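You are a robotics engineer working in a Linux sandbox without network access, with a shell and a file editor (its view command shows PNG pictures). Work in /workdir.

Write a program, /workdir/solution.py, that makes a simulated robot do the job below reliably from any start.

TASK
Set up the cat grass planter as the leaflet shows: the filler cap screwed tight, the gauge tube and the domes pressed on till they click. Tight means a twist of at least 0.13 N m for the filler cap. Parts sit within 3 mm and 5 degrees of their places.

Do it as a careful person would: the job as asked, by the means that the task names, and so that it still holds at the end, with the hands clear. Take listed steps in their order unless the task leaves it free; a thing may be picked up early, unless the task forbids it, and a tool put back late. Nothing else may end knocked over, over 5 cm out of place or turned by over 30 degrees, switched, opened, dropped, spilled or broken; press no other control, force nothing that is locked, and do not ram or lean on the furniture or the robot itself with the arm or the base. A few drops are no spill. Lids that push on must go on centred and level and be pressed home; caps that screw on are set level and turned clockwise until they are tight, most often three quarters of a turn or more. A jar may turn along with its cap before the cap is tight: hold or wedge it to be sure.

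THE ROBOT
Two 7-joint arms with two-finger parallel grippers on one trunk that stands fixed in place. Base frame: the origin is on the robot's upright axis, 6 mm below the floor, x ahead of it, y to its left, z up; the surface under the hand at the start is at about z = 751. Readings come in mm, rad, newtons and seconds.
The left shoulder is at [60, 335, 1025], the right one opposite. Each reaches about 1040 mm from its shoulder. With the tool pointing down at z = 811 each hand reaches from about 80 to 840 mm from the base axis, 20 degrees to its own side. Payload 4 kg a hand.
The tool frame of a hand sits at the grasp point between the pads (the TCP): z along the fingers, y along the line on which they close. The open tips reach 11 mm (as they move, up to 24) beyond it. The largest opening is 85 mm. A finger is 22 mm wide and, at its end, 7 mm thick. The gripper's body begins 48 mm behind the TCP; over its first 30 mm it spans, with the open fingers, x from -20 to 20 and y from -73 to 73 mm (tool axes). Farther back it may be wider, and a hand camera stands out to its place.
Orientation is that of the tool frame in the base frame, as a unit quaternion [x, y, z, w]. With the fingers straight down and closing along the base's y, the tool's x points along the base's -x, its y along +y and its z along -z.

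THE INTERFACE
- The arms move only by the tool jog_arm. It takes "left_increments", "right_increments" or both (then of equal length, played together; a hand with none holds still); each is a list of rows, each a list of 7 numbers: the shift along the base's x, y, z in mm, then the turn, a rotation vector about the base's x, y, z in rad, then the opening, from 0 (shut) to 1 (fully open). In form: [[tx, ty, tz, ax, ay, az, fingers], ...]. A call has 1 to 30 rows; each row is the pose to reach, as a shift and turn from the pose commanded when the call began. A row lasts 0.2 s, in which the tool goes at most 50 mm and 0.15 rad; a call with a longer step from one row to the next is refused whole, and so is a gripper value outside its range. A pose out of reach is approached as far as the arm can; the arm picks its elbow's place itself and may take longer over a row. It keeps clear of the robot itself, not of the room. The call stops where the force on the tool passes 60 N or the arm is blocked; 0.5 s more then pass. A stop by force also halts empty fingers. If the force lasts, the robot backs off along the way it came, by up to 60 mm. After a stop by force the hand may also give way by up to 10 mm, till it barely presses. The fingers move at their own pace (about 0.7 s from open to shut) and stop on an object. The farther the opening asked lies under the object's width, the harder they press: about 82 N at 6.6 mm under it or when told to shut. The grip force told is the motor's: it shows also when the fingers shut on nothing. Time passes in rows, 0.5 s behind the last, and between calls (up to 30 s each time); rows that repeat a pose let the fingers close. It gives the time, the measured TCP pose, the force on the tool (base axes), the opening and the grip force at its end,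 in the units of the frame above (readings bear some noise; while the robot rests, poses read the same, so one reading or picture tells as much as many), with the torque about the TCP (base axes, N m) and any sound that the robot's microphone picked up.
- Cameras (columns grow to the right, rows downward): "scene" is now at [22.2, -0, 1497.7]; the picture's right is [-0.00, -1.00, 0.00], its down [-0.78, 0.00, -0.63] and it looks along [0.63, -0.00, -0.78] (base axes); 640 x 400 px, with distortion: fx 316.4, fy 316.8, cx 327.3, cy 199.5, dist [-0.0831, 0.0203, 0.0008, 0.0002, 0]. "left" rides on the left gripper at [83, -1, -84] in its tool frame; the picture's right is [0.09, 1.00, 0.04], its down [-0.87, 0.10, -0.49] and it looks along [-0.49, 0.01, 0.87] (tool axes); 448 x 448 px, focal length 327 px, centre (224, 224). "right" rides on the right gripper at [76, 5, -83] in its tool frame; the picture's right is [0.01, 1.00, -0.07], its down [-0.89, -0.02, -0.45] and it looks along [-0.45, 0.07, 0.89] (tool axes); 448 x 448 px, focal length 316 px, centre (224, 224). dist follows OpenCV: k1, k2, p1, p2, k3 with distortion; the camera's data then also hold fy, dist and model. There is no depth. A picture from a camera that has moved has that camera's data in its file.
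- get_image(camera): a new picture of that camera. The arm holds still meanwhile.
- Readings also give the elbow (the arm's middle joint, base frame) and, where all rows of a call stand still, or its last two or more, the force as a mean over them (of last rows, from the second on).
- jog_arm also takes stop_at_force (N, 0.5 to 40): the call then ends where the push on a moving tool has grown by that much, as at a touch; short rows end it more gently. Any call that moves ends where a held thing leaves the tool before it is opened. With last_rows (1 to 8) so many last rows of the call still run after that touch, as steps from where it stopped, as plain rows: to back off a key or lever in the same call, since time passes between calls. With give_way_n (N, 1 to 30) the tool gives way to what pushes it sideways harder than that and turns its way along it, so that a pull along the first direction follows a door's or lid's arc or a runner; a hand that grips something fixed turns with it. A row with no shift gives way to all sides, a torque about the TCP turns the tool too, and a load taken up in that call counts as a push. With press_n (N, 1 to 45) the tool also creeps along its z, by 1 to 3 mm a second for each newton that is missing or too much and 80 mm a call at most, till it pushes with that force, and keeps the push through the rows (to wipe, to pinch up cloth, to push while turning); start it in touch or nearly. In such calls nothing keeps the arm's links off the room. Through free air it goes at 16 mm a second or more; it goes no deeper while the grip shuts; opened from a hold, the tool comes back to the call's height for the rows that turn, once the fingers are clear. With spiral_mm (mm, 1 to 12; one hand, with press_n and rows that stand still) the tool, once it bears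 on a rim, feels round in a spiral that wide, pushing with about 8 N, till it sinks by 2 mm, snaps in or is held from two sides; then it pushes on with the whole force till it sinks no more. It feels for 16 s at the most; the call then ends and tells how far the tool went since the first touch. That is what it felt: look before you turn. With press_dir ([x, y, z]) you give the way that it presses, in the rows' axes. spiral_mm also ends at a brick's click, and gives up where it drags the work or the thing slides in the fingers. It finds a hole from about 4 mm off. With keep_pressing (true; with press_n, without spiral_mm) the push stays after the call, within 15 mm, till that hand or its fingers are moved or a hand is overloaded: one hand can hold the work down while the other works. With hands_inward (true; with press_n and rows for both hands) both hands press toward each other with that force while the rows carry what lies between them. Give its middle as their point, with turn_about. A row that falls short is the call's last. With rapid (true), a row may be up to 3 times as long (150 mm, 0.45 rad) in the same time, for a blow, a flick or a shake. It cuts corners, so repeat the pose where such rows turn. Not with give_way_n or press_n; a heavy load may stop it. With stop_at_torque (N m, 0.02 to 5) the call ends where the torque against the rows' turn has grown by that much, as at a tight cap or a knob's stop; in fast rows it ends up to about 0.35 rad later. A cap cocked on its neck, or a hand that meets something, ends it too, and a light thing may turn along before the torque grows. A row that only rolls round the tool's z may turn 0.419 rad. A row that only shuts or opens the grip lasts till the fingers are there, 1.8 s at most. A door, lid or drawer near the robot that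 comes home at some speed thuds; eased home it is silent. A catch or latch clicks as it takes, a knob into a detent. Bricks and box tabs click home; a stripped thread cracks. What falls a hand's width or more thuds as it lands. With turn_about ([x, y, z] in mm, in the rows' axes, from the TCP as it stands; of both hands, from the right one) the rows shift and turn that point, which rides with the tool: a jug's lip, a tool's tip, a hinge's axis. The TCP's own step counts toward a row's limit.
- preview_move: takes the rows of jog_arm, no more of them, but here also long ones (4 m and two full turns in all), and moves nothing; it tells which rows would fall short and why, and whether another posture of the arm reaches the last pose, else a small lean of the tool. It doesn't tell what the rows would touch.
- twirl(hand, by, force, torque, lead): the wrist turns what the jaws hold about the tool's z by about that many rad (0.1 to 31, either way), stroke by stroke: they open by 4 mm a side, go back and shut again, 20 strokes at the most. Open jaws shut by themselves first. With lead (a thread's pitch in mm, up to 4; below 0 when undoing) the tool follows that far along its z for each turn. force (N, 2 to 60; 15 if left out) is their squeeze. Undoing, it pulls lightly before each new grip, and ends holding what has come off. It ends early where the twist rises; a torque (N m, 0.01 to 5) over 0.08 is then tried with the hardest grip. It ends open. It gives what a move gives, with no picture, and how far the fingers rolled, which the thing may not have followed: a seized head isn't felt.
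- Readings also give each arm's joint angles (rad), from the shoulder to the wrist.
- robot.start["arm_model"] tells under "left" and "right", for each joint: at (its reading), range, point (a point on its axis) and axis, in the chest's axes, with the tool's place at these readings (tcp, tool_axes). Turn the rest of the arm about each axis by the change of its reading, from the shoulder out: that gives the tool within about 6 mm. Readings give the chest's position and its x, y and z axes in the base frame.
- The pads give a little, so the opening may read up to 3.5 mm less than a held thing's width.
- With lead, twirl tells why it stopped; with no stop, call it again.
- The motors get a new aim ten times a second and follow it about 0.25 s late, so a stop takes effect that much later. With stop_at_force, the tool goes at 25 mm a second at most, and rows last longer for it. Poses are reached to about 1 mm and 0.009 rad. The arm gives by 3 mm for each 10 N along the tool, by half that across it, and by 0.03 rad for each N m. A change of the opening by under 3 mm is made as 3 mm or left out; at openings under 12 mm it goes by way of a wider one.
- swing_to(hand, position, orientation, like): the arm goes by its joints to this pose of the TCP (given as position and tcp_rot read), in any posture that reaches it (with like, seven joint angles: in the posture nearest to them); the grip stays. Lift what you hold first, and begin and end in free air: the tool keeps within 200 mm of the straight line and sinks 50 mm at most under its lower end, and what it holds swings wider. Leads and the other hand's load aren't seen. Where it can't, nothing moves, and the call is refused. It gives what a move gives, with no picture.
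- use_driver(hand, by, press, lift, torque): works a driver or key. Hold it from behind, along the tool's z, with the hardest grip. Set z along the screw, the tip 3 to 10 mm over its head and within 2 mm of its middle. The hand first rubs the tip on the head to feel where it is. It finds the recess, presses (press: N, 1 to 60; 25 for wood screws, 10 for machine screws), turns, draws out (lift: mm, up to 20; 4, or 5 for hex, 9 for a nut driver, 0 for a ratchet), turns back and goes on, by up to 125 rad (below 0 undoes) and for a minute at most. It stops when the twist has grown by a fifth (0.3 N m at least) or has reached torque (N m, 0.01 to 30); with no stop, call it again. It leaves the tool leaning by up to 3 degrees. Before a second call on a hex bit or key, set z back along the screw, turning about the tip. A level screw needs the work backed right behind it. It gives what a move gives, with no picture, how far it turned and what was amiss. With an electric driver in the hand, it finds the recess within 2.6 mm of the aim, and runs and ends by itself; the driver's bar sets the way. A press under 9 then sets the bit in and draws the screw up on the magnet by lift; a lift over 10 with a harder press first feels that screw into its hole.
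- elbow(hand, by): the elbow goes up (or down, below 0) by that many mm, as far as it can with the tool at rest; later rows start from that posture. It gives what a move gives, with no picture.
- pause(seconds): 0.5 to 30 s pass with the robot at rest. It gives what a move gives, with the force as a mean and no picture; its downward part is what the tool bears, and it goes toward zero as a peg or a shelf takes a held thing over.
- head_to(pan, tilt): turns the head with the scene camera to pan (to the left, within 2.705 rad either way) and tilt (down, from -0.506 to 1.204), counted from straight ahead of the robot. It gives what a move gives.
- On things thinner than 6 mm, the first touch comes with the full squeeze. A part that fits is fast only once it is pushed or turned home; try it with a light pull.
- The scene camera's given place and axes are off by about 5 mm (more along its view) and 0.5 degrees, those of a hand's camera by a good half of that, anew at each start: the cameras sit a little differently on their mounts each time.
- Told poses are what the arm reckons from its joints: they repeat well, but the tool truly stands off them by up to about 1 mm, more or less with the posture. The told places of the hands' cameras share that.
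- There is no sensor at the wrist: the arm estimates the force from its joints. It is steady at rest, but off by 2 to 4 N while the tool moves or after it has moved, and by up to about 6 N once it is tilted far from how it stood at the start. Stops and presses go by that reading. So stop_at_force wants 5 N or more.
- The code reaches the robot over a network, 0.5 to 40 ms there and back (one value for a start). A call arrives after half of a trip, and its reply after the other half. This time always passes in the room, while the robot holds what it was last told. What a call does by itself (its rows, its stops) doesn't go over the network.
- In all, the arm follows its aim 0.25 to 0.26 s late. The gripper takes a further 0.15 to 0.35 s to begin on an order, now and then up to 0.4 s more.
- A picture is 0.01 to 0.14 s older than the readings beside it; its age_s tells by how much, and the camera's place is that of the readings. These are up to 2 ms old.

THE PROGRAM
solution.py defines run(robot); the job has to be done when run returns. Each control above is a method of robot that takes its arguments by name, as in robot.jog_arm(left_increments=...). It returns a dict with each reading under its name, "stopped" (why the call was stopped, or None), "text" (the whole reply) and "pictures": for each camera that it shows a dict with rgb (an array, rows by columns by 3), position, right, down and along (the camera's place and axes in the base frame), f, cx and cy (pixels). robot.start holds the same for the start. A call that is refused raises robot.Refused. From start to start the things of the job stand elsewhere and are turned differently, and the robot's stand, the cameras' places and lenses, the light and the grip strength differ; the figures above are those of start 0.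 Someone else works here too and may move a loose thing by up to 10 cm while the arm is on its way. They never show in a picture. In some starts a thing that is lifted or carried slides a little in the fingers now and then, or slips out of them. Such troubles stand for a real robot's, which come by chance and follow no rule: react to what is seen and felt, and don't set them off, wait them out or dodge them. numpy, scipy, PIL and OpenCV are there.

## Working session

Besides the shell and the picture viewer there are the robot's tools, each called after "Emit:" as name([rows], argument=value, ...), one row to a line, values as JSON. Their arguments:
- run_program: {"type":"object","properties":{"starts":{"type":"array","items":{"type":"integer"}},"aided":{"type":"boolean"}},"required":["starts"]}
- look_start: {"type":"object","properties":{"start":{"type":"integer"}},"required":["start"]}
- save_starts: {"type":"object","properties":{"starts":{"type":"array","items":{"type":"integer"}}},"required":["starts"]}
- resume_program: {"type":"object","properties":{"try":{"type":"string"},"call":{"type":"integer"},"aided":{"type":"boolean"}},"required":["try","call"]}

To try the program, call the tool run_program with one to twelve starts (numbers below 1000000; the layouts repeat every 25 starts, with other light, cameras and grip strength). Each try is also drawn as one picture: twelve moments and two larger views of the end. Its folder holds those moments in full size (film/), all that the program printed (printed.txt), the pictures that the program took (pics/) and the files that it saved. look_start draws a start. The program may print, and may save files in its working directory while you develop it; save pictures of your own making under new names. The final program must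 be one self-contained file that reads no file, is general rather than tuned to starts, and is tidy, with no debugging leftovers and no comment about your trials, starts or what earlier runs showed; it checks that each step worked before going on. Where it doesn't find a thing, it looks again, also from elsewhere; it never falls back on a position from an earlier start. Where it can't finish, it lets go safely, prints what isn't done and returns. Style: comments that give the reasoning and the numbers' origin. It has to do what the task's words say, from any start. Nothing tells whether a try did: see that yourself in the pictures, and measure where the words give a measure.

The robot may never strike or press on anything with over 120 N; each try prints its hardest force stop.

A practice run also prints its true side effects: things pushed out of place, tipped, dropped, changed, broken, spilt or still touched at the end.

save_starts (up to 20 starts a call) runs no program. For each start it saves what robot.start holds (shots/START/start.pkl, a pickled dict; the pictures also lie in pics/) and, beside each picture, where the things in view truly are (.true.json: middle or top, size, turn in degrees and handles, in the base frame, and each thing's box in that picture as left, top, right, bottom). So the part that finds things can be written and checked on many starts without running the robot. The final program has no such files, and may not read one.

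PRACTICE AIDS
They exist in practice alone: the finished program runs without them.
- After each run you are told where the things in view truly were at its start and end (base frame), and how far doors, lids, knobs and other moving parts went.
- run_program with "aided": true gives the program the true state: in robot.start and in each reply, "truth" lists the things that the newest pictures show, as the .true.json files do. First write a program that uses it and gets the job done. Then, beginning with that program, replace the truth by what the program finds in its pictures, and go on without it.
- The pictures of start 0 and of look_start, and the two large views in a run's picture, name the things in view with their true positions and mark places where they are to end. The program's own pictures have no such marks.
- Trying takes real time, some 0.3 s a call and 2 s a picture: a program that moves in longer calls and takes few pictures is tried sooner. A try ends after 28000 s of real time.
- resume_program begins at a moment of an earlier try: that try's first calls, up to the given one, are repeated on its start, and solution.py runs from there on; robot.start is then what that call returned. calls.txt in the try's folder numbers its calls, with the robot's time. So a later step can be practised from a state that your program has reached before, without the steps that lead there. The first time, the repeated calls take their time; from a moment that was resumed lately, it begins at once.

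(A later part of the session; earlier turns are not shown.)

View /workdir/pics/a.png

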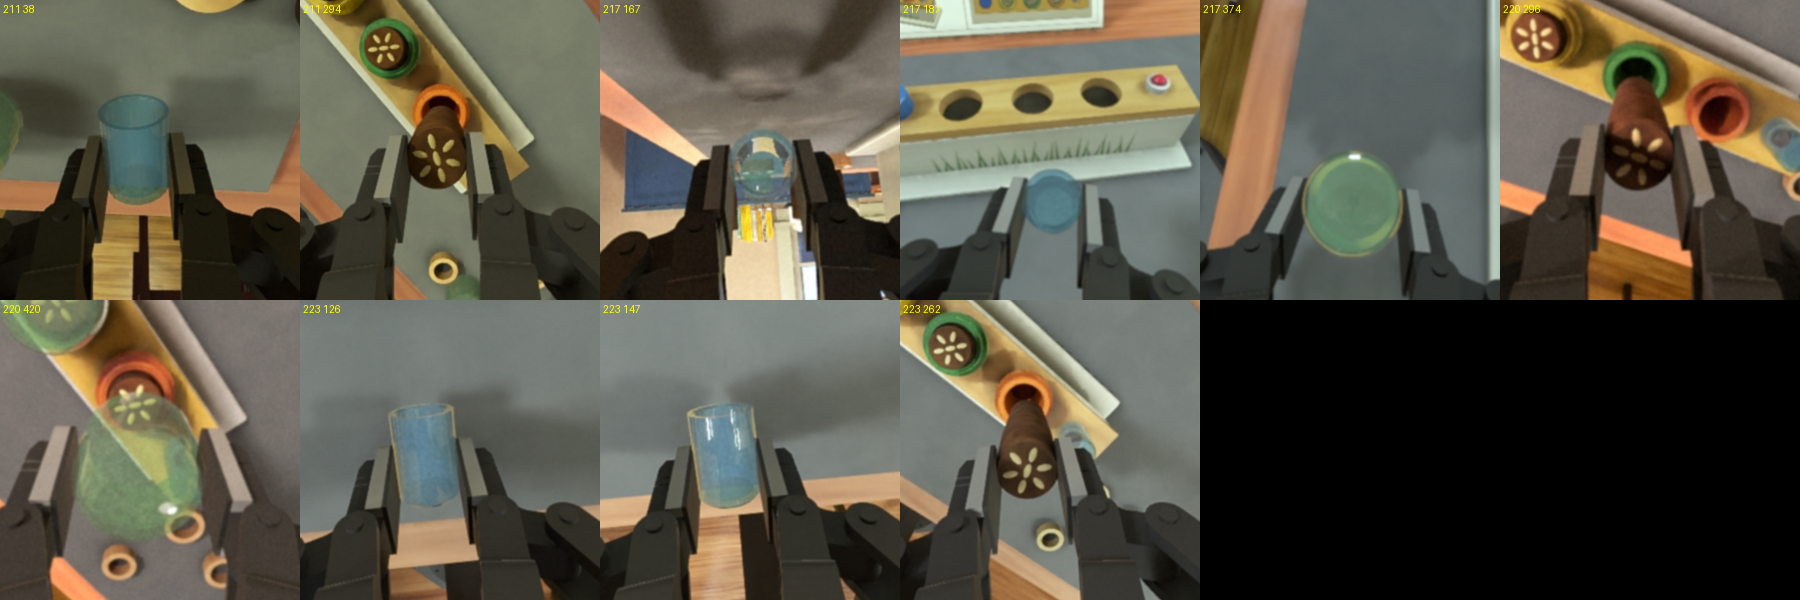

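```bash
cd /workdir && wc -l src/*.py && cat src/a_head.py src/b_shape.py src/c_parts.py
```

```text
   81 src/a_head.py
  111 src/b_shape.py
   75 src/c_parts.py
  151 src/d_view.py
  154 src/e_hand.py
  163 src/f_find.py
  306 src/g_bench.py
  264 src/h_plan.py
  436 src/i_job.py
 1741 total
from collections import namedtuple
from copy import copy
from functools import lru_cache
from itertools import product

import cv2
import numpy as np
from scipy.spatial.transform import Rotation

rad = np.radians
UP = np.array([0.0, 0.0, 1.0])


def log(*a): print(' ', *a, file=LOGF, flush=True)  # DEV
import sys; LOGF = sys.stdout  # DEV
class Trouble(Exception):
    """A step went wrong in a way that a fresh look and a new attempt may mend."""


def unit(v):
    return np.asarray(v, float) / np.linalg.norm(v, axis=-1, keepdims=True)


def turn(rotvec):
    return Rotation.from_rotvec(rotvec).as_matrix()


def wrap(angle):
    return (angle + np.pi) % (2 * np.pi) - np.pi


def heading(v):
    return np.arctan2(v[1], v[0])


def level(angle):
    return np.array([np.cos(angle), np.sin(angle), 0.0])


class Pose:
    """A rigid placement: p is the origin, the columns of R are the axes."""

    def __init__(self, p, R=np.eye(3)):
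        self.p, self.R = np.array(p, float), np.array(R, float)

    @staticmethod
    def along(p, axis):
        """The pose at p whose z points along the axis."""
        z = unit(axis)
        x = unit(np.cross([0, 1, 0] if abs(z[1]) < 0.9 else [1, 0, 0], z))
        return Pose(p, np.column_stack([x, np.cross(z, x), z]))

    def __call__(self, points):
        return np.asarray(points, float) @ self.R.T + self.p

    def __mul__(self, other):
        return Pose(self(other.p), self.R @ other.R)

    def local(self, points):
        return (np.asarray(points, float) - self.p) @ self.R

    def inverse(self):
        return Pose(-self.p @ self.R, self.R.T)

    def moved(self, shift, rotvec=(0, 0, 0), about=None):
        """Turned about a point (its origin by default), then shifted; all in the outer axes."""
        about = self.p if about is None else about
        Q = turn(rotvec)
        return Pose(about + Q @ (self.p - about) + shift, Q @ self.R)

    @property
    def axis(self):
        return self.R[:, 2]

    @property
    def lean(self):
        return np.arccos(np.clip(self.R[2, 2], -1, 1))


def grid(xs, ys, zs=(0.0,)):
    return np.stack(np.meshgrid(xs, ys, zs), -1).reshape(-1, 3).astype(float)


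# ---------------------------------------------------------------- shapes

def circle(r, z, x=0.0, y=0.0):
    """Points and tangents of a level circle, about one for each 2 mm."""
    a = np.linspace(0, 2 * np.pi, max(16, int(np.pi * r)), endpoint=False)
    c, s = np.cos(a), np.sin(a)
    return np.column_stack([x + r * c, y + r * s, z + 0 * a, -s, c, 0 * a])


def line(a, b, step=2.5):
    """Points and tangents of a straight edge, short of its corners."""
    a, b = np.array(a, float), np.array(b, float)
    n = max(1, int(np.linalg.norm(b - a) / step))
    t = (np.arange(n)[:, None] + 0.5) / n
    return np.hstack([a + t * (b - a), np.tile(unit(b - a), (n, 1))])


def rectangle(hx, hy, z):
    """A level rectangle; its long sides are sampled more thinly so that the ends count too."""
    return np.vstack([line((-hx + 3, s * hy, z), (hx - 3, s * hy, z), 5) for s in (-1, 1)] +
                     [line((s * hx, -hy + 3, z), (s * hx, hy - 3, z), 2) for s in (-1, 1)])


def box(low, high):
    """Signed distance, roughly, to a box (negative inside)."""
    middle, half = np.add(low, high) / 2, np.subtract(high, low) / 2

    def distance(P):
        d = np.abs(P - middle) - half
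        return np.linalg.norm(np.maximum(d, 0), axis=-1) + np.minimum(d.max(-1), 0)
    return distance


def lathe(profile, x=0.0, y=0.0):
    """Signed distance, roughly, to an upright solid of revolution given as (r, z) from its foot up."""
    r, z = np.array(profile, float).T

    def distance(P):
        out = np.hypot(P[..., 0] - x, P[..., 1] - y) - np.interp(P[..., 2], z, r)
        over = np.maximum(z[0] - P[..., 2], P[..., 2] - z[-1])
        return np.hypot(np.maximum(out, 0), np.maximum(over, 0)) + np.minimum(np.maximum(out, over), 0)
    return distance


def hollow(solid, *cuts):
    return lambda P: np.max([solid(P)] + [-cut(P) for cut in cuts], axis=0)


def union(*solids):
    return lambda P: np.min([solid(P) for solid in solids], axis=0)


class Shape:
    """What a thing looks like: its sharp edges, the flanks that give a round thing's outline,
    and its bulk, which hides some of them. shade tells how much an edge in brightness counts
    beside one in colour: little for coloured things, whose shadows would mislead.
    Of a clear thing, only the edges on its silhouette show."""

    def __init__(self, bulk, edges, flanks=(), shade=1.0, clear=False):
        self.bulk, self.edges, self.flanks, self.shade, self.clear = bulk, np.vstack(edges), flanks, shade, clear

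    def seen_from(self, eye):
        """Points and tangents of the edges that show from the eye, all in the shape's frame."""
        edges = [self.edges]
        for (r0, z0), (r1, z1) in self.flanks:
            # The eye's rays graze a cone where its radius, continued to the eye's height,
            # is the eye's distance from the axis times the cosine of the angle between them.
            cosine = (r0 + (r1 - r0) * (eye[2] - z0) / (z1 - z0)) / max(np.hypot(*eye[:2]), 1e-6)
            if abs(cosine) < 0.95:
                for side in (-1, 1):
                    out = level(heading(eye) + side * np.arccos(cosine))
                    edges.append(line(out * r0 + UP * z0, out * r1 + UP * z1))
        edges = np.vstack(edges)
        return edges[~hidden(self.bulk, edges[:, :3], eye, self.clear)]


def hidden(bulk, points, eye, behind_too=False):
    """Which points have the bulk between them and the eye, or else, if asked, behind them."""
    steps = np.concatenate([np.arange(-12 if behind_too else 1, 12, 1.0), np.arange(12, 100, 2.0)])
    rays = points[:, None] + steps[:, None] * unit(eye - points)[:, None]
    return (bulk(rays) < -0.25).any(1)


class Round(Shape):
    """A round part from its (r, z) profile. sharp lists the corners that show as edges, bore is the
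    profile of a hollow that opens on top, and slope the rise of its axis when it lies on its side.
    skin holds points at which its colour shows, hull points all over its outside."""

    def __init__(self, profile, sharp, bore=(), slope=0.0, shade=0.25, clear=False):
        self.profile, self.slope = np.array(profile, float), rad(slope)
        self.radius, self.height = self.profile.max(0)
        edges = [circle(*profile[i]) for i in sharp] + [circle(*corner) for corner in bore]
        self.solid = lathe(profile)
        bulk = hollow(self.solid, lathe([*bore, (bore[-1][0], 999)])) if bore else self.solid
        super().__init__(bulk, edges, [(a, b) for a, b in zip(profile, profile[1:]) if b[1] - a[1] > 4], shade, clear)
        self.skin = np.vstack([circle(self.radius_at(z) - 2.5, z)[::5, :3] for z in np.linspace(3, self.height - 2, 5)])
        self.hull = np.vstack([circle(self.radius_at(z), z)[::4, :3] for z in [*self.profile[:, 1], *np.arange(12, self.height, 15)]])

    def radius_at(self, z):
        return np.interp(z, *self.profile.T[::-1])

    def resting(self, axis):
        """Its pose with this axis, with its middle over the origin and its lowest point at z = 0."""
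        r, z = self.profile.T
        foot = np.max(r * np.hypot(*axis[:2]) - z * axis[2])
        return Pose.along([*(-axis[:2] * self.height / 2), foot], axis)

    def lying(self, yaw):
        return self.resting(np.cos(self.slope) * level(yaw) + np.sin(self.slope) * UP)


# Sizes in mm, measured on the planter's parts in calibrated pictures. Each frame has its origin
# at the middle of the underside and z up. In the trough and the deck, x runs toward the gauge.
HOLES, FILLER, GAUGE = (-62.0, 0.0, 62.0), -117.0, 114.0
BOARD_HALF, BOARD_THICK = (410.0, 170.0), 8.0

BOARD = Shape(box((-410, -170, -BOARD_THICK), (410, 170, 0)), [rectangle(*BOARD_HALF, 0)[::4]])
TROUGH = Shape(
    union(box((-155, -50, 0), (155, 50, 5)),
          hollow(box((-145, -27, 0), (145, 27, 61)), box((-141, -23, 8), (141, 23, 99))),
          hollow(lathe([(15, 0), (15, 29)], GAUGE), lathe([(10.7, 8), (10.7, 99)], GAUGE))),
    [rectangle(145, 27, 61), rectangle(141, 23, 61), rectangle(155, 50, 5)[::2],
     circle(15, 29, GAUGE), circle(10.7, 29, GAUGE)])
RING_PLACES = [(210, -50), (280, -50), (350, -50), (210, -125)]     # low rings that are fixed to the board
RINGS = union(*[lathe([(18, 0), (18, 12)], x, y) for x, y in RING_PLACES])
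DECK = Shape(
    union(hollow(box((-145, -27, 6), (145, 27, 18.4)), *[lathe([(18.5, -9), (18.5, 30)], x) for x in HOLES]),
          lathe([(11.5, 18), (11.5, 29.5)], FILLER), lathe([(10, 18), (10, 27)], GAUGE)),
    [rectangle(145, 27, 18.4), circle(11.5, 29.5, FILLER), circle(7.5, 29.5, FILLER),
     circle(10, 27, GAUGE), circle(7, 27, GAUGE)] + [circle(18.5, 18.4, x) for x in HOLES], shade=0.7)
DECK.radius, DECK.height = 148.0, 30.0
DECK.skin = grid(np.linspace(-135, 135, 10), (-22, 22), (15,))
DECK.hull = np.vstack([grid(np.linspace(-145, 145, 21), (-27, 0, 27), (3, 18.4)), grid((FILLER, GAUGE), (-10, 10), (0, 29.5))])
FLOAT = Round([(9.7, 0), (10, 18.3), (6, 20), (6, 77.5), (4, 80)], sharp=(0, 1, 3), slope=-3)
CAP = Round([(15.3, 0), (15.7, 17), (14, 18)], sharp=(0, 1))
TUBE = Round([(12.8, 0), (12.8, 35), (11, 37)], sharp=(0, 1, 2), clear=True)
POT = Round([(15.2, 0), (17.5, 40), (21.8, 40.2), (21.8, 53.4), (19.2, 53.5), (19.2, 59)],
            sharp=(0, 2, 3, 5), bore=[(12, 4), (14.5, 59)], slope=9)
PELLET = Round([(11.2, 0), (13.6, 38), (13.7, 65.5)], sharp=(0, 2), slope=2, shade=0.5)
DOME = Round([(21.6, 0), (21.4, 29), (20.3, 31), (8, 35)], sharp=(0, 2))
HELD_DOME = Round([(22.1, 0), (22, 29), (20.8, 31.5), (8, 35.5)], sharp=(0, 1, 2, 3), clear=True)      # the hand shades its top, whose edge then fades

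NAMES = {DECK: "deck", FLOAT: "float", CAP: "cap", TUBE: "tube", POT: "pot", PELLET: "pellet", DOME: "dome"}  # DEV

# Hue (degrees), saturation and value, lowest and highest, where the board's grey is 100. The
# ranges are wide, as the colours vary; they only tell where it is worth looking for an outline.
TINTS = {
    FLOAT: [((-35, 0.5, 35), (26, 1, 999))],
    CAP: [((195, 0.3, 50), (250, 1, 999))],
    TUBE: [((160, 0.09, 45), (235, 0.48, 999))],
    POT: [((8, 0.45, 35), (72, 1, 999)), ((90, 0.27, 12), (165, 1, 999))],
    PELLET: [((0, 0.28, 12), (52, 1, 120))],
    DOME: [((55, 0.06, 50), (175, 0.42, 999))],
}


def tip_reach(gap):
    """How far the finger tips stand beyond the TCP: they swing on 57 mm links, 11 mm when open."""
    return np.sqrt(57.15 ** 2 - (gap / 2 - 5) ** 2) - 32.1


def finger_blocks(gap):
    """Corners, in the tool frame, of convex blocks that together cover both fingers."""
    g, tip = gap / 2, tip_reach(gap)
    # Each block is a side view as (y, z) corners and a half width in x.
    blocks = [([(g, tip), (g + 7.5, tip), (g + 14.5, tip - 7), (g + 14.5, tip - 40), (g, tip - 38)], 11),
              ([(g + 3, tip - 36), (g + 17, tip - 30), (g + 31, tip - 52), (g + 26, tip - 62), (g + 3, tip - 50)], 14),
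              ([(g + 2, tip - 42), (g + 14, tip - 42), (20, -80), (5, -80)], 19.5),
              ([(g + 14, tip - 56), (g + 31, tip - 52), (73, -75), (45, -85)], 14)]
    return [np.array([(x, side * y, z) for y, z in outline for x in (-half, half)])
            for side in (-1, 1) for outline, half in blocks]


def open_pads():
    """The edges that the hand's own camera sees on its wide open fingers, in the tool frame:
    tip and far side of each rubber pad, and the lit flank behind its 1.5 mm of rubber."""
    g, tip, edges = 42.6, tip_reach(85.2), []
    for s in -1, 1:
        edges += [line((-7, s * g, tip), (7, s * g, tip), 2), line((11, s * g, tip - 2.5), (11, s * (g + 6), tip - 2.5), 1)]
        edges += [line((x, s * y, tip - 6), (x, s * y, tip - 34), 4) for x, y in ((-11, g), (11, g + 1.5), (11, g + 6.8))]
    return Shape(box((0, 0, 0), (0, 0, 0)), edges)


PADS = open_pads()
```

```bash
cd /workdir && cat src/d_view.py src/e_hand.py
```

```text
# ---------------------------------------------------------------- pictures

class View:
    """A picture with its camera's pose; for a hand camera also the tool's pose and the gap."""

    def __init__(self, picture, mount=None, tool=None, gap=None):
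        axes = np.column_stack([picture[k] for k in ("right", "down", "along")])
        self.told = Pose(picture["position"], Rotation.from_matrix(axes).as_matrix())
        self.camera = self.told * mount if mount else self.told
        self.tool = tool
        self.focal = np.array([picture["f"], picture.get("fy", picture["f"])])
        self.centre = np.array([picture["cx"], picture["cy"]]) - 0.5
        self.dist = np.array(picture.get("dist", np.zeros(5)), float)
        self.raw = cv2.GaussianBlur(np.asarray(picture["rgb"], np.float32), (0, 0), 0.8)
        self.size = np.array(self.raw.shape[1::-1])
        self.balance(np.median(self.raw) * np.ones(3))
        self.covered = np.zeros(self.raw.shape[:2], np.uint8)
        for corners in finger_blocks(gap) if tool else ():
            self.cover(tool(corners))

    def balance(self, grey):
        """Scales the channels so that this colour becomes 100, 100, 100, and splits the picture
        into brightness, red against green and blue against yellow."""
        self.rgb = self.raw * (100 / np.maximum(grey, 1)).astype(np.float32)
        r, g, b = cv2.split(self.rgb)
        self.planes = cv2.merge([(r + g + b) / 3, r - g, b - (r + g) / 2])
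        self.hsv = cv2.cvtColor(self.rgb, cv2.COLOR_RGB2HSV)
        self.hsv[..., 0] = (self.hsv[..., 0] + 60) % 360 - 60
        self.fields = {}

    def tinted(self, shape):
        """1 where the picture has a colour that this part may have."""
        if shape not in self.fields:
            inside = [((self.hsv >= low) & (self.hsv <= high)).all(-1) for low, high in TINTS[shape]]
            self.fields[shape] = np.any(inside, axis=0).astype(np.float32)
        return self.fields[shape]

    def project(self, points, camera=None):
        v = (camera or self.camera).local(points)
        xy = v[..., :2] / np.maximum(v[..., 2:], 1.0)
        if self.dist.any():
            r2 = np.minimum((xy ** 2).sum(-1, keepdims=True), 3.0)
            xy = xy * (1 + self.dist[0] * r2 + self.dist[1] * r2 ** 2)
        return xy * self.focal + self.centre

    def on_plane(self, pixels, z):
        """Where the pixels' rays meet the level plane at height z."""
        xy = seen = (np.asarray(pixels, float) - self.centre) / self.focal
        for _ in range(5):
            r2 = (xy ** 2).sum(-1, keepdims=True)
            xy = seen / (1 + self.dist[0] * r2 + self.dist[1] * r2 ** 2)
        ray = np.concatenate([xy, np.ones_like(xy[..., :1])], -1) @ self.camera.R.T
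        return self.camera.p + ray * (z - self.camera.p[2]) / np.minimum(ray[..., 2:], -0.05)

    def shows(self, points, hidden_too=False):
        """Which points lie in the picture, and not behind the fingers or whatever else is covered."""
        uv = self.project(points)
        inside = ((uv > 3) & (uv < self.size - 4)).all(-1)
        return inside if hidden_too else inside & (self.sample(self.covered, uv[None])[0] == 0)

    def cover(self, points):
        """Sets aside the part of the picture that these points span, with a margin."""
        hull = cv2.convexHull(np.round(self.project(points)).astype(np.int32))
        cv2.fillConvexPoly(self.covered, hull, 1)
        cv2.polylines(self.covered, [hull], True, 1, 7)

    @staticmethod
    def sample(image, uv):
        uv = np.asarray(uv, np.float32)
        return cv2.remap(image, uv[..., 0], uv[..., 1], cv2.INTER_LINEAR, borderMode=cv2.BORDER_REPLICATE)

    def outline(self, shape, pose):
        """The shape's visible edge points: in its own frame, as pixels, and their normals there."""
        edges = shape.seen_from(pose.local(self.camera.p))
        points = pose(edges[:, :3])
        uv = self.project(points)
        tangent = self.project(points + 0.1 * edges[:, 3:] @ pose.R.T) - uv
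        normal = unit(tangent[:, ::-1] * [-1, 1] + 1e-9)
        keep = self.shows(points, shape is PADS) if len(points) else np.zeros(0, bool)
        return edges[keep, :3], uv[keep], normal[keep]

    def edge_field(self, shade, blur):
        """Each pixel's edge as a vector at twice the edge's angle, of length 1 for a clear edge.
        Doubling makes light-to-dark and dark-to-light alike, and lets clutter average out."""
        if (shade, blur) not in self.fields:
            weighted = self.planes * np.float32([shade, 1, 1]) / 8
            square = ((cv2.Sobel(weighted, -1, 1, 0) + 1j * cv2.Sobel(weighted, -1, 0, 1)) ** 2).sum(-1)
            field = cv2.GaussianBlur(cv2.merge([square.real, square.imag]), (0, 0), blur)
            self.fields[shade, blur] = field / (np.linalg.norm(field, axis=-1, keepdims=True) + 4)
        return self.fields[shade, blur]

    def score(self, shape, pose, shifts, blur=1.0):
        """For each shift of the pose, how well the outline lies on edges: 1 at best, 0 on clutter."""
        points, _, normal = self.outline(shape, pose)
        if len(points) < 8:
            return np.zeros(len(shifts))
        some = np.linspace(0, len(points) - 1, min(len(points), 60)).astype(int)
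        nx, ny = normal[some].T
        field = self.sample(self.edge_field(shape.shade, blur), self.project(pose(points[some]) + shifts[:, None]))
        return (field[..., 0] * (nx * nx - ny * ny) + field[..., 1] * 2 * nx * ny).mean(1)

    def match(self, shape, pose, reach):
        """Looks across each edge, up to reach pixels, for the picture's own edge."""
        points, uv, normal = self.outline(shape, pose)
        if not len(points):
            return points, uv, normal, np.zeros(0)
        offsets = np.arange(-reach - 1.5, reach + 1.6, 0.5)
        across = uv[:, None] + offsets[:, None] * normal[:, None]
        along = 1.5 * normal[:, None, ::-1] * [-1, 1]
        strip = sum(self.sample(self.planes, across + k * along) for k in (-1, 0, 1)) / 3
        step = np.linalg.norm((strip[:, 4:] - strip[:, :-4]) * [shape.shade, 1, 1], axis=-1)
        offsets = offsets[3:-3]
        before, here, after = step[:, :-2], step[:, 1:-1], step[:, 2:]
        peak = (here >= before) & (here > after)
        merit = peak * here / (here + 20) * np.exp(-(offsets / reach) ** 2)
        i, k = np.arange(len(points)), merit.argmax(1)
        a, b, c = before[i, k], here[i, k], after[i, k]
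        found = offsets[k] + 0.25 * (a - c) / np.minimum(a - 2 * b + c, -1e-6)
        weight = peak[i, k] * b ** 2 / (b ** 2 + 6 ** 2)
        return points, uv + np.where(weight > 0, found, 0)[:, None] * normal, normal, weight


def fit(model, spread, reaches=(6, 4, 2.5, 2)):
    """Lays shapes on their edges in the pictures. model(x) lists (view, camera, shape, pose);
    x starts at zero and is expected within spread. Returns x and, for each entry of the model,
    the share of its visible edge that was found within a pixel."""
    spread = np.array(spread, float)
    x = np.zeros(len(spread))
    for reach in reaches:
        matches = []
        for view, camera, shape, pose in model(x):
            view.camera = camera
            matches.append(view.match(shape, pose, reach))
        strength = np.concatenate([m[3] for m in matches])

        def misses(at):
            return [((view.project(pose(points), camera) - uv) * normal).sum(1)
                    for (view, camera, _, pose), (points, uv, normal, _) in zip(model(at), matches)]

        miss = np.concatenate(misses(x))
        slope = np.column_stack([(np.concatenate(misses(x + 1e-3 * d)) - miss) * 1e3 for d in np.diag(spread)])
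        step = np.zeros(len(x))
        for _ in range(5):
            # Neighbouring points err alike, so each counts as if it were good to two pixels only.
            weight = strength / (1 + ((miss + slope @ step) / (0.25 * reach)) ** 2) / 4
            normal_matrix = slope.T @ (slope * weight[:, None]) + np.eye(len(x))
            step = -np.linalg.solve(normal_matrix, slope.T @ (weight * miss) + x / spread)
        x = x + step * spread
    return x, [float((m[3] * (np.abs(e) < 1)).sum() / max(len(e), 20)) for m, e in zip(matches, misses(x))]


# ---------------------------------------------------------------- arms

UPPER_ARM, FOREARM, WRIST_TO_TCP = 420.8, 314.3, 309.5      # from the arm model
ELBOW_UP = [0.0, 0.4, -0.3, 1.5, 0.1, 1.0, 0.0]             # joint angles far from every limit


def tool_axes(yaw, tilt):
    """The fingers close along a level line. The camera is on the side of the heading yaw,
    and the fingers lean toward that side by tilt, which lengthens the reach."""
    c, s, ahead = np.cos(tilt), np.sin(tilt), level(yaw)
    return np.column_stack([c * ahead + s * UP, level(yaw - np.pi / 2), s * ahead - c * UP])


def tool_angles(R):
    return np.arctan2(R[0, 1], -R[1, 1]), np.arctan2(R[2, 0], -R[2, 2])


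class Hand:
    """One arm with its gripper and camera. Both hands share the newest readings."""

    def __init__(self, robot, name, readings):
        self.robot, self.name, self.readings = robot, name, readings
        self.side = 1 if name == "left" else -1
        self.shoulder = np.array([60.0, 335.0 * self.side, 1025.0])
        self.mount = Pose([0, 0, 0])
        self.opening = 85.0
        self.load = None
        self.heard = ""

    def read(self, what):
        return np.array(self.readings[f"{self.name}_{what}"], float)

    @property
    def pose(self):
        return Pose(self.read("position"), Rotation.from_quat(self.read("tcp_rot")).as_matrix())

    @property
    def gap(self):
        return float(self.read("finger_gap"))

    @property
    def gripping(self):
        return self.read("gripper_force") > 2.5 and self.gap > 5

    def jog(self, poses, **options):
        """Runs through the poses, one a row; tells why it stopped early, if it did."""
        here = self.pose
        rows = [[*(q.p - here.p), *Rotation.from_matrix(q.R @ here.R.T).as_rotvec(), self.opening / 85] for q in poses]
        reply = self.robot.jog_arm(**{f"{self.name}_increments": np.array(rows).tolist()}, **options)
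        self.readings.update(reply)
        self.heard += str(reply.get("heard") or "")
        if (reply["stopped"] and 'asked' not in reply["stopped"]) or reply.get("heard"): log("   reply:", reply["stopped"], reply.get("heard"))  # DEV
        if self.load and ("left the tool" in (reply["stopped"] or "") or not self.gripping):
            raise Trouble("it slipped out of the fingers")
        return reply["stopped"]

    def ease(self, tool):
        """The room, about in rad, that the arm has left at this pose with its elbow up;
        negative where it can't get there."""
        wrist = tool.p - WRIST_TO_TCP * tool.axis
        stretch = wrist - self.shoulder
        length = np.linalg.norm(stretch)
        room = min(UPPER_ARM + FOREARM - 6 - length, length - 280, wrist[0] - 240) / 120
        if room < 0:
            return room
        raised = np.arccos((UPPER_ARM ** 2 + length ** 2 - FOREARM ** 2) / (2 * UPPER_ARM * length))
        out = stretch / length
        elbow = UPPER_ARM * (np.cos(raised) * out + np.sin(raised) * unit(UP - out * out[2]))
        forearm = unit(stretch - elbow) @ tool.R
        bend, roll = np.arccos(forearm[2]), abs(heading(forearm))
        # The wrist bends 2.04 rad and rolls 3.05 rad at most, and may flip over when it is straight.
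        return min(room, 1.97 - bend, bend - 0.35, 2.8 - roll)

    def path(self, start, goal, pace=45.0, rows=None):
        """Poses along the straight way, a row's worth apart, the wrist rolling by the far side."""
        ends = []
        for tool in start, goal:
            yaw, tilt = tool_angles(tool.R)
            outward = heading(tool.p - WRIST_TO_TCP * tool.axis - self.shoulder)
            ends.append([*tool.p, outward + wrap(yaw - outward), tilt])
        way = np.subtract(ends[1], ends[0])
        rows = rows or int(max(np.linalg.norm(way[:3]) / pace, np.linalg.norm(way[3:]) / 0.12)) + 1
        return [Pose(q[:3], tool_axes(*q[3:])) for q in np.linspace(*ends, rows + 1)[1:]]

    def follow(self, path):
        path = path + path[-1:]
        for first in range(0, len(path), 30):
            if self.jog(path[first:first + 30]):
                raise Trouble(f"the {self.name} arm met something")

    def move(self, goal, pace=45.0, within=2.5):
        """Goes through free air. Rows count from the commanded pose, which differs from the
        measured one after a push; so it goes again for whatever is left."""
        for _ in range(4):
            self.follow(self.path(self.pose, goal, pace))
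            if np.linalg.norm(self.pose.p - goal.p) < within and np.abs(self.pose.R - goal.R).max() < 0.01 * within:
                return
        raise Trouble(f"the {self.name} arm fell short")

    def lower(self, goal, beyond=0.0, force=8.0):
        """Gets in line over the goal, then goes down slowly to it and so much beyond, or until it
        touches; tells whether it touched."""
        drop = self.pose.p[2] - goal.p[2]
        if np.linalg.norm((self.pose.p - goal.p)[:2]) > 4 or np.abs(self.pose.R - goal.R).max() > 0.04:
            self.move(goal.moved(UP * drop), pace=15)
        heights = np.linspace(drop, -beyond, int(np.clip((drop + beyond) / 4, 2, 28)) + 1)
        return bool(self.jog([goal.moved(UP * z) for z in [*heights, -beyond]], stop_at_force=force))

    def descend(self, goal, pause, beyond=0.0, force=8.0):
        """The same, but takes aim once more at this height over the goal."""
        return self.lower(goal.moved(UP * pause), 0, force) or self.lower(goal, beyond, force)

    def push(self, force, rows=6, extra=0.0):
        """Bears down with this force, and returns the way of it. The arm gives in such a way that
        a push straight down would drift outward by 0.13 mm for each mm, so it leans inward."""
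        way = unit(-UP - 0.13 * level(heading(self.pose.p - self.shoulder)))
        self.jog([self.pose] * rows, press_n=force, press_dir=way.tolist())
        if extra:
            self.jog([self.pose.moved(way * extra)] * 4)
        return way

    def grip(self, opening):
        self.opening = float(np.clip(opening, 0, 85))
        self.jog([self.pose] * 3)

    def park(self):
        """Out to its own side, at the height of the start: clear of the work, of the other arm
        and of the head's view. Swinging there also brings the arm back to a sound posture."""
        tool = Pose([400, 430 * self.side, 1080], tool_axes(0, 0.2))
        if np.linalg.norm(self.pose.p - tool.p) > 10:
            if self.pose.p[2] < 990:
                # A swing may sink by 50 mm, so it begins from higher up.
                self.jog(self.path(self.pose, self.pose.moved(70 * UP + 30 * unit(tool.p - self.pose.p))))
            self.readings.update(self.robot.swing_to(
                hand=self.name, position=tool.p.tolist(), like=ELBOW_UP,
                orientation=Rotation.from_matrix(tool.R).as_quat().tolist()))

    def picture(self):
        return View(self.robot.get_image(camera=self.name)["pictures"][self.name], self.mount, self.pose, self.gap)

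    def viewpoint(self, point, distance, swing, slant):
        """A pose in reach that shows the point from that distance, or None. The camera sits near
        (79, 0, -84), and the part of its picture that the fingers leave free is centred 15 degrees
        off the tool's axis. swing turns the view from the line of the arm, slant from the vertical."""
        sight = np.array([79, 0, -84]) + distance * np.array([-np.sin(rad(15)), 0, np.cos(rad(15))])
        for share in 1.0, 0.6, 0.3, 0.0:
            for tilt in rad([15, 8, 22, 30, 0, 38, 46]) + slant:
                R = tool_axes(heading(point - self.shoulder) + swing * share, tilt)
                tool = Pose(point - R @ sight, R)
                if self.ease(tool) > 0.1 and tilt < rad(50):
                    return tool
        return None
```

```bash
cd /workdir && cat src/f_find.py
```

```text
# ---------------------------------------------------------------- finding things

SIGHT = 520.0       # farther off than this, a part is too few pixels wide to be told for sure


def middle(shape, pose):
    return pose(UP * shape.height / 2)


def end_for_end(shape, pose):
    return pose * Pose(UP * shape.height, turn([np.pi, 0, 0]))


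def beyond_board(board, points):
    """How far the points lie outside the board's edge (negative on the board)."""
    return (np.abs(board.local(points)[..., :2]) - BOARD_HALF).max(-1)


def floor_at(board, points):
    return board.p[2] - BOARD_THICK * (beyond_board(board, points) > 0)


def in_sight(view, shape, pose):
    near = np.linalg.norm(pose.p - view.camera.p) < SIGHT
    return near and view.shows(pose(shape.skin)).mean() > (0.3 if shape is DECK else 0.75)


def likeness(view, shape, pose):
    """How much the picture looks like this part at this pose, by outline and by colour, 0 to 1."""
    skin = pose(shape.skin)
    skin = skin[view.shows(skin)]
    if len(skin) < 3:
        return 0.0
    tint = view.sample(view.tinted(shape), view.project(skin)[None]).mean()
    return float(view.score(shape, pose, np.zeros((1, 3)))[0] * min(1.0, tint / (0.3 if shape.clear else 0.6)))


def suggest(view, shape, rests, grounds):
    """Poses, likeliest first, at which the picture may show the part in one of these rest poses.
    Each ground is a height and a test for the points that it lies under."""
    tinted = view.tinted(shape)
    pixels = 2 * np.argwhere(cv2.blur(tinted, (15, 15))[::2, ::2] > 0.15)[:, ::-1]
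    tile = pixels // 64 @ [1, 100]
    found = []
    for rest, (z, under) in product(rests, grounds):
        up = middle(shape, rest)[2]
        spots = view.on_plane(pixels, z + up) - UP * up
        possible = under(spots) & (np.linalg.norm(spots - view.camera.p, axis=1) < SIGHT)
        for t in np.unique(tile[possible]):
            near = spots[possible & (tile == t)]
            near = near[view.sample(tinted, view.project(rest(shape.skin) + near[:, None])).mean(1) > 0.45]
            if len(near):
                centre = near.mean(0)
                score = view.score(shape, rest.moved(centre), near - centre)
                found.append((score.max(), rest.moved(near[score.argmax()])))
    return [pose for score, pose in sorted(found, key=lambda f: -f[0]) if score > 0.4]


def fit_round(views, shape, pose, height=0.5, lean=rad(0.3)):
    """Fits a round part, with this much doubt about its height and lean; returns pose and likeness."""
    def model(x):
        moved = pose.moved(x[:3], x[3:], middle(shape, pose))
        return [(view, view.camera, shape, moved) for view in views]
    x, _ = fit(model, [4, 4, height, lean, lean, rad(10) * np.sin(pose.lean) + 1e-4], (5, 3, 2))
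    pose = model(x)[0][3]
    return pose, np.mean(sorted(likeness(view, shape, pose) for view in views)[-2:])


def near_edge(board, shape, pose):
    return -12 < beyond_board(board, middle(shape, pose)) < shape.radius + 15


def settle(views, board, shape, pose):
    """Fits a loose round part to the views that show it, in a pose in which it can rest."""
    views = [view for view in views if in_sight(view, shape, pose)]
    if not views:
        return pose, 0.0
    if not near_edge(board, shape, pose):
        return fit_round(views, shape, pose)
    if pose.lean > rad(50):
        return fit_round(views, shape, pose, 4, rad(5))
    # Near the board's edge it stands on the board, on the table, or leans from the one to the other.
    # Where its top is, which shows best, tells which of these can be.
    r, h = shape.radius_at(0), shape.height - 3
    top = fit_round(views, shape, pose, 4, rad(8))[0](UP * h)
    at = board.local(top)
    outward = board.R @ (at - np.clip(at, [-BOARD_HALF[0], -BOARD_HALF[1], -999], [*BOARD_HALF, 999]))
    over, options = np.linalg.norm(outward), []
    if not 5 < over < r - 3:
        flat, quality = fit_round(views, shape, Pose([*top[:2], board.p[2] - BOARD_THICK * (over > 5)]))
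        options.append((quality - 0.05, flat, quality))
    if over > 5:
        chord = (over + r + np.sqrt(max((over + r) ** 2 - 4 * BOARD_THICK * h, 0))) / 2
        sine = min(BOARD_THICK / chord, 0.45)
        leaning = shape.resting(unit(outward) * sine + UP * np.sqrt(1 - sine ** 2))
        leaning = leaning.moved([*(top - leaning(UP * h))[:2], board.p[2] - BOARD_THICK])
        leaning, quality = fit_round(views, shape, leaning, 0.7, rad(1))
        options.append((quality, leaning, quality))
    return max(options, key=lambda option: option[0])[1:]


def sweep(view, shapes, centre, shifts, count, yaws=rad(np.arange(-180, 0, 3))):
    """The likeliest level poses of something long, tried at every shift and heading."""
    score = np.array([sum(view.score(shape, Pose(centre, turn(UP * yaw)), shifts, 1.5) for shape in shapes) for yaw in yaws])
    for _ in range(count):
        a, i = np.unravel_index(score.argmax(), score.shape)
        yield Pose(centre + shifts[i], turn(UP * yaws[a]))
        score[:, np.linalg.norm(shifts - shifts[i], axis=1) < 20] = 0


def fit_level(views, shapes, pose, spread, reaches=(5, 3, 2)):
    """Fits x, y, z and heading; returns the pose and the share of its edges that was found."""
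    def model(x):
        moved = pose.moved(x[:3], UP * x[3])
        return [(view, view.camera, shape, moved) for view in views for shape in shapes]
    x, found = fit(model, spread, reaches)
    return pose.moved(x[:3], UP * x[3]), np.mean(found)


def either_way(views, shape, pose, spread):
    """Fits something that looks nearly the same end for end, whichever way suits better."""
    return max((fit_level(views, [shape], pose.moved(0, UP * yaw), spread) for yaw in (0, np.pi)), key=lambda f: f[1])


def balance_on_board(view, board):
    """Takes the board's grey as neutral, which removes the camera's colour cast and exposure."""
    points = board(grid(np.arange(-395, 400, 10), np.arange(-155, 160, 10)))
    points = points[view.shows(points)]
    if len(points) > 20:
        colours = view.sample(view.raw, view.project(points)[None])[0] + 1
        alike = np.abs(np.log(colours[:, None] / colours[::10])).max(-1) < 0.12
        pale = np.ptp(colours[::10], axis=1) < 0.3 * colours[::10].max(1)
        dark = colours[::10].mean(1) < 165
        view.balance(np.median(colours[alike[:, (alike.sum(0) * (0.05 + pale * dark)).argmax()]], 0))


def calibrate(views, trough):
    """Finds how a hand's camera truly sits, from the pads and from the trough seen from several sides.
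    Returns the camera's pose against its told one, and the trough's pose."""
    shifts = grid(*[np.arange(-7, 7.1, 0.7)] * 2, np.arange(-13.5, 14, 1.5))
    mount = Pose(shifts[sum(view.score(PADS, view.tool, -shifts @ view.told.R.T) for view in views).argmax()])
    for view in views:
        view.camera = view.told * mount
    shifts = grid(*[np.arange(-26, 27, 2)] * 2, (-8, 0, 8))
    turns = [trough.moved(0, UP * yaw) for yaw in rad([-2, -1, 0, 1, 2])]
    score = np.array([sum(view.score(TROUGH, pose, shifts, 1.5) for view in views[-3:]) for pose in turns])
    a, i = np.unravel_index(score.argmax(), score.shape)

    def unpack(x):
        return mount.moved(x[:3], x[3:6]), turns[a].moved(shifts[i] + x[6:9], UP * x[9])

    def model(x):
        sits, pose = unpack(x)
        return [(view, view.told * sits, *seen) for view in views for seen in ((PADS, view.tool), (TROUGH, pose))]
    x, found = fit(model, [2, 2, 2] + [rad(0.35)] * 3 + [4, 4, 6, rad(1)], (7, 5, 4, 2.5, 2))
    log("calibration", np.round(found, 2))
    if np.mean(found[-5::2]) < 0.4:
        raise Trouble("the trough doesn't show where the head saw it")
    for view, camera, _, _ in model(x):
        view.camera = camera
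    return unpack(x)
```

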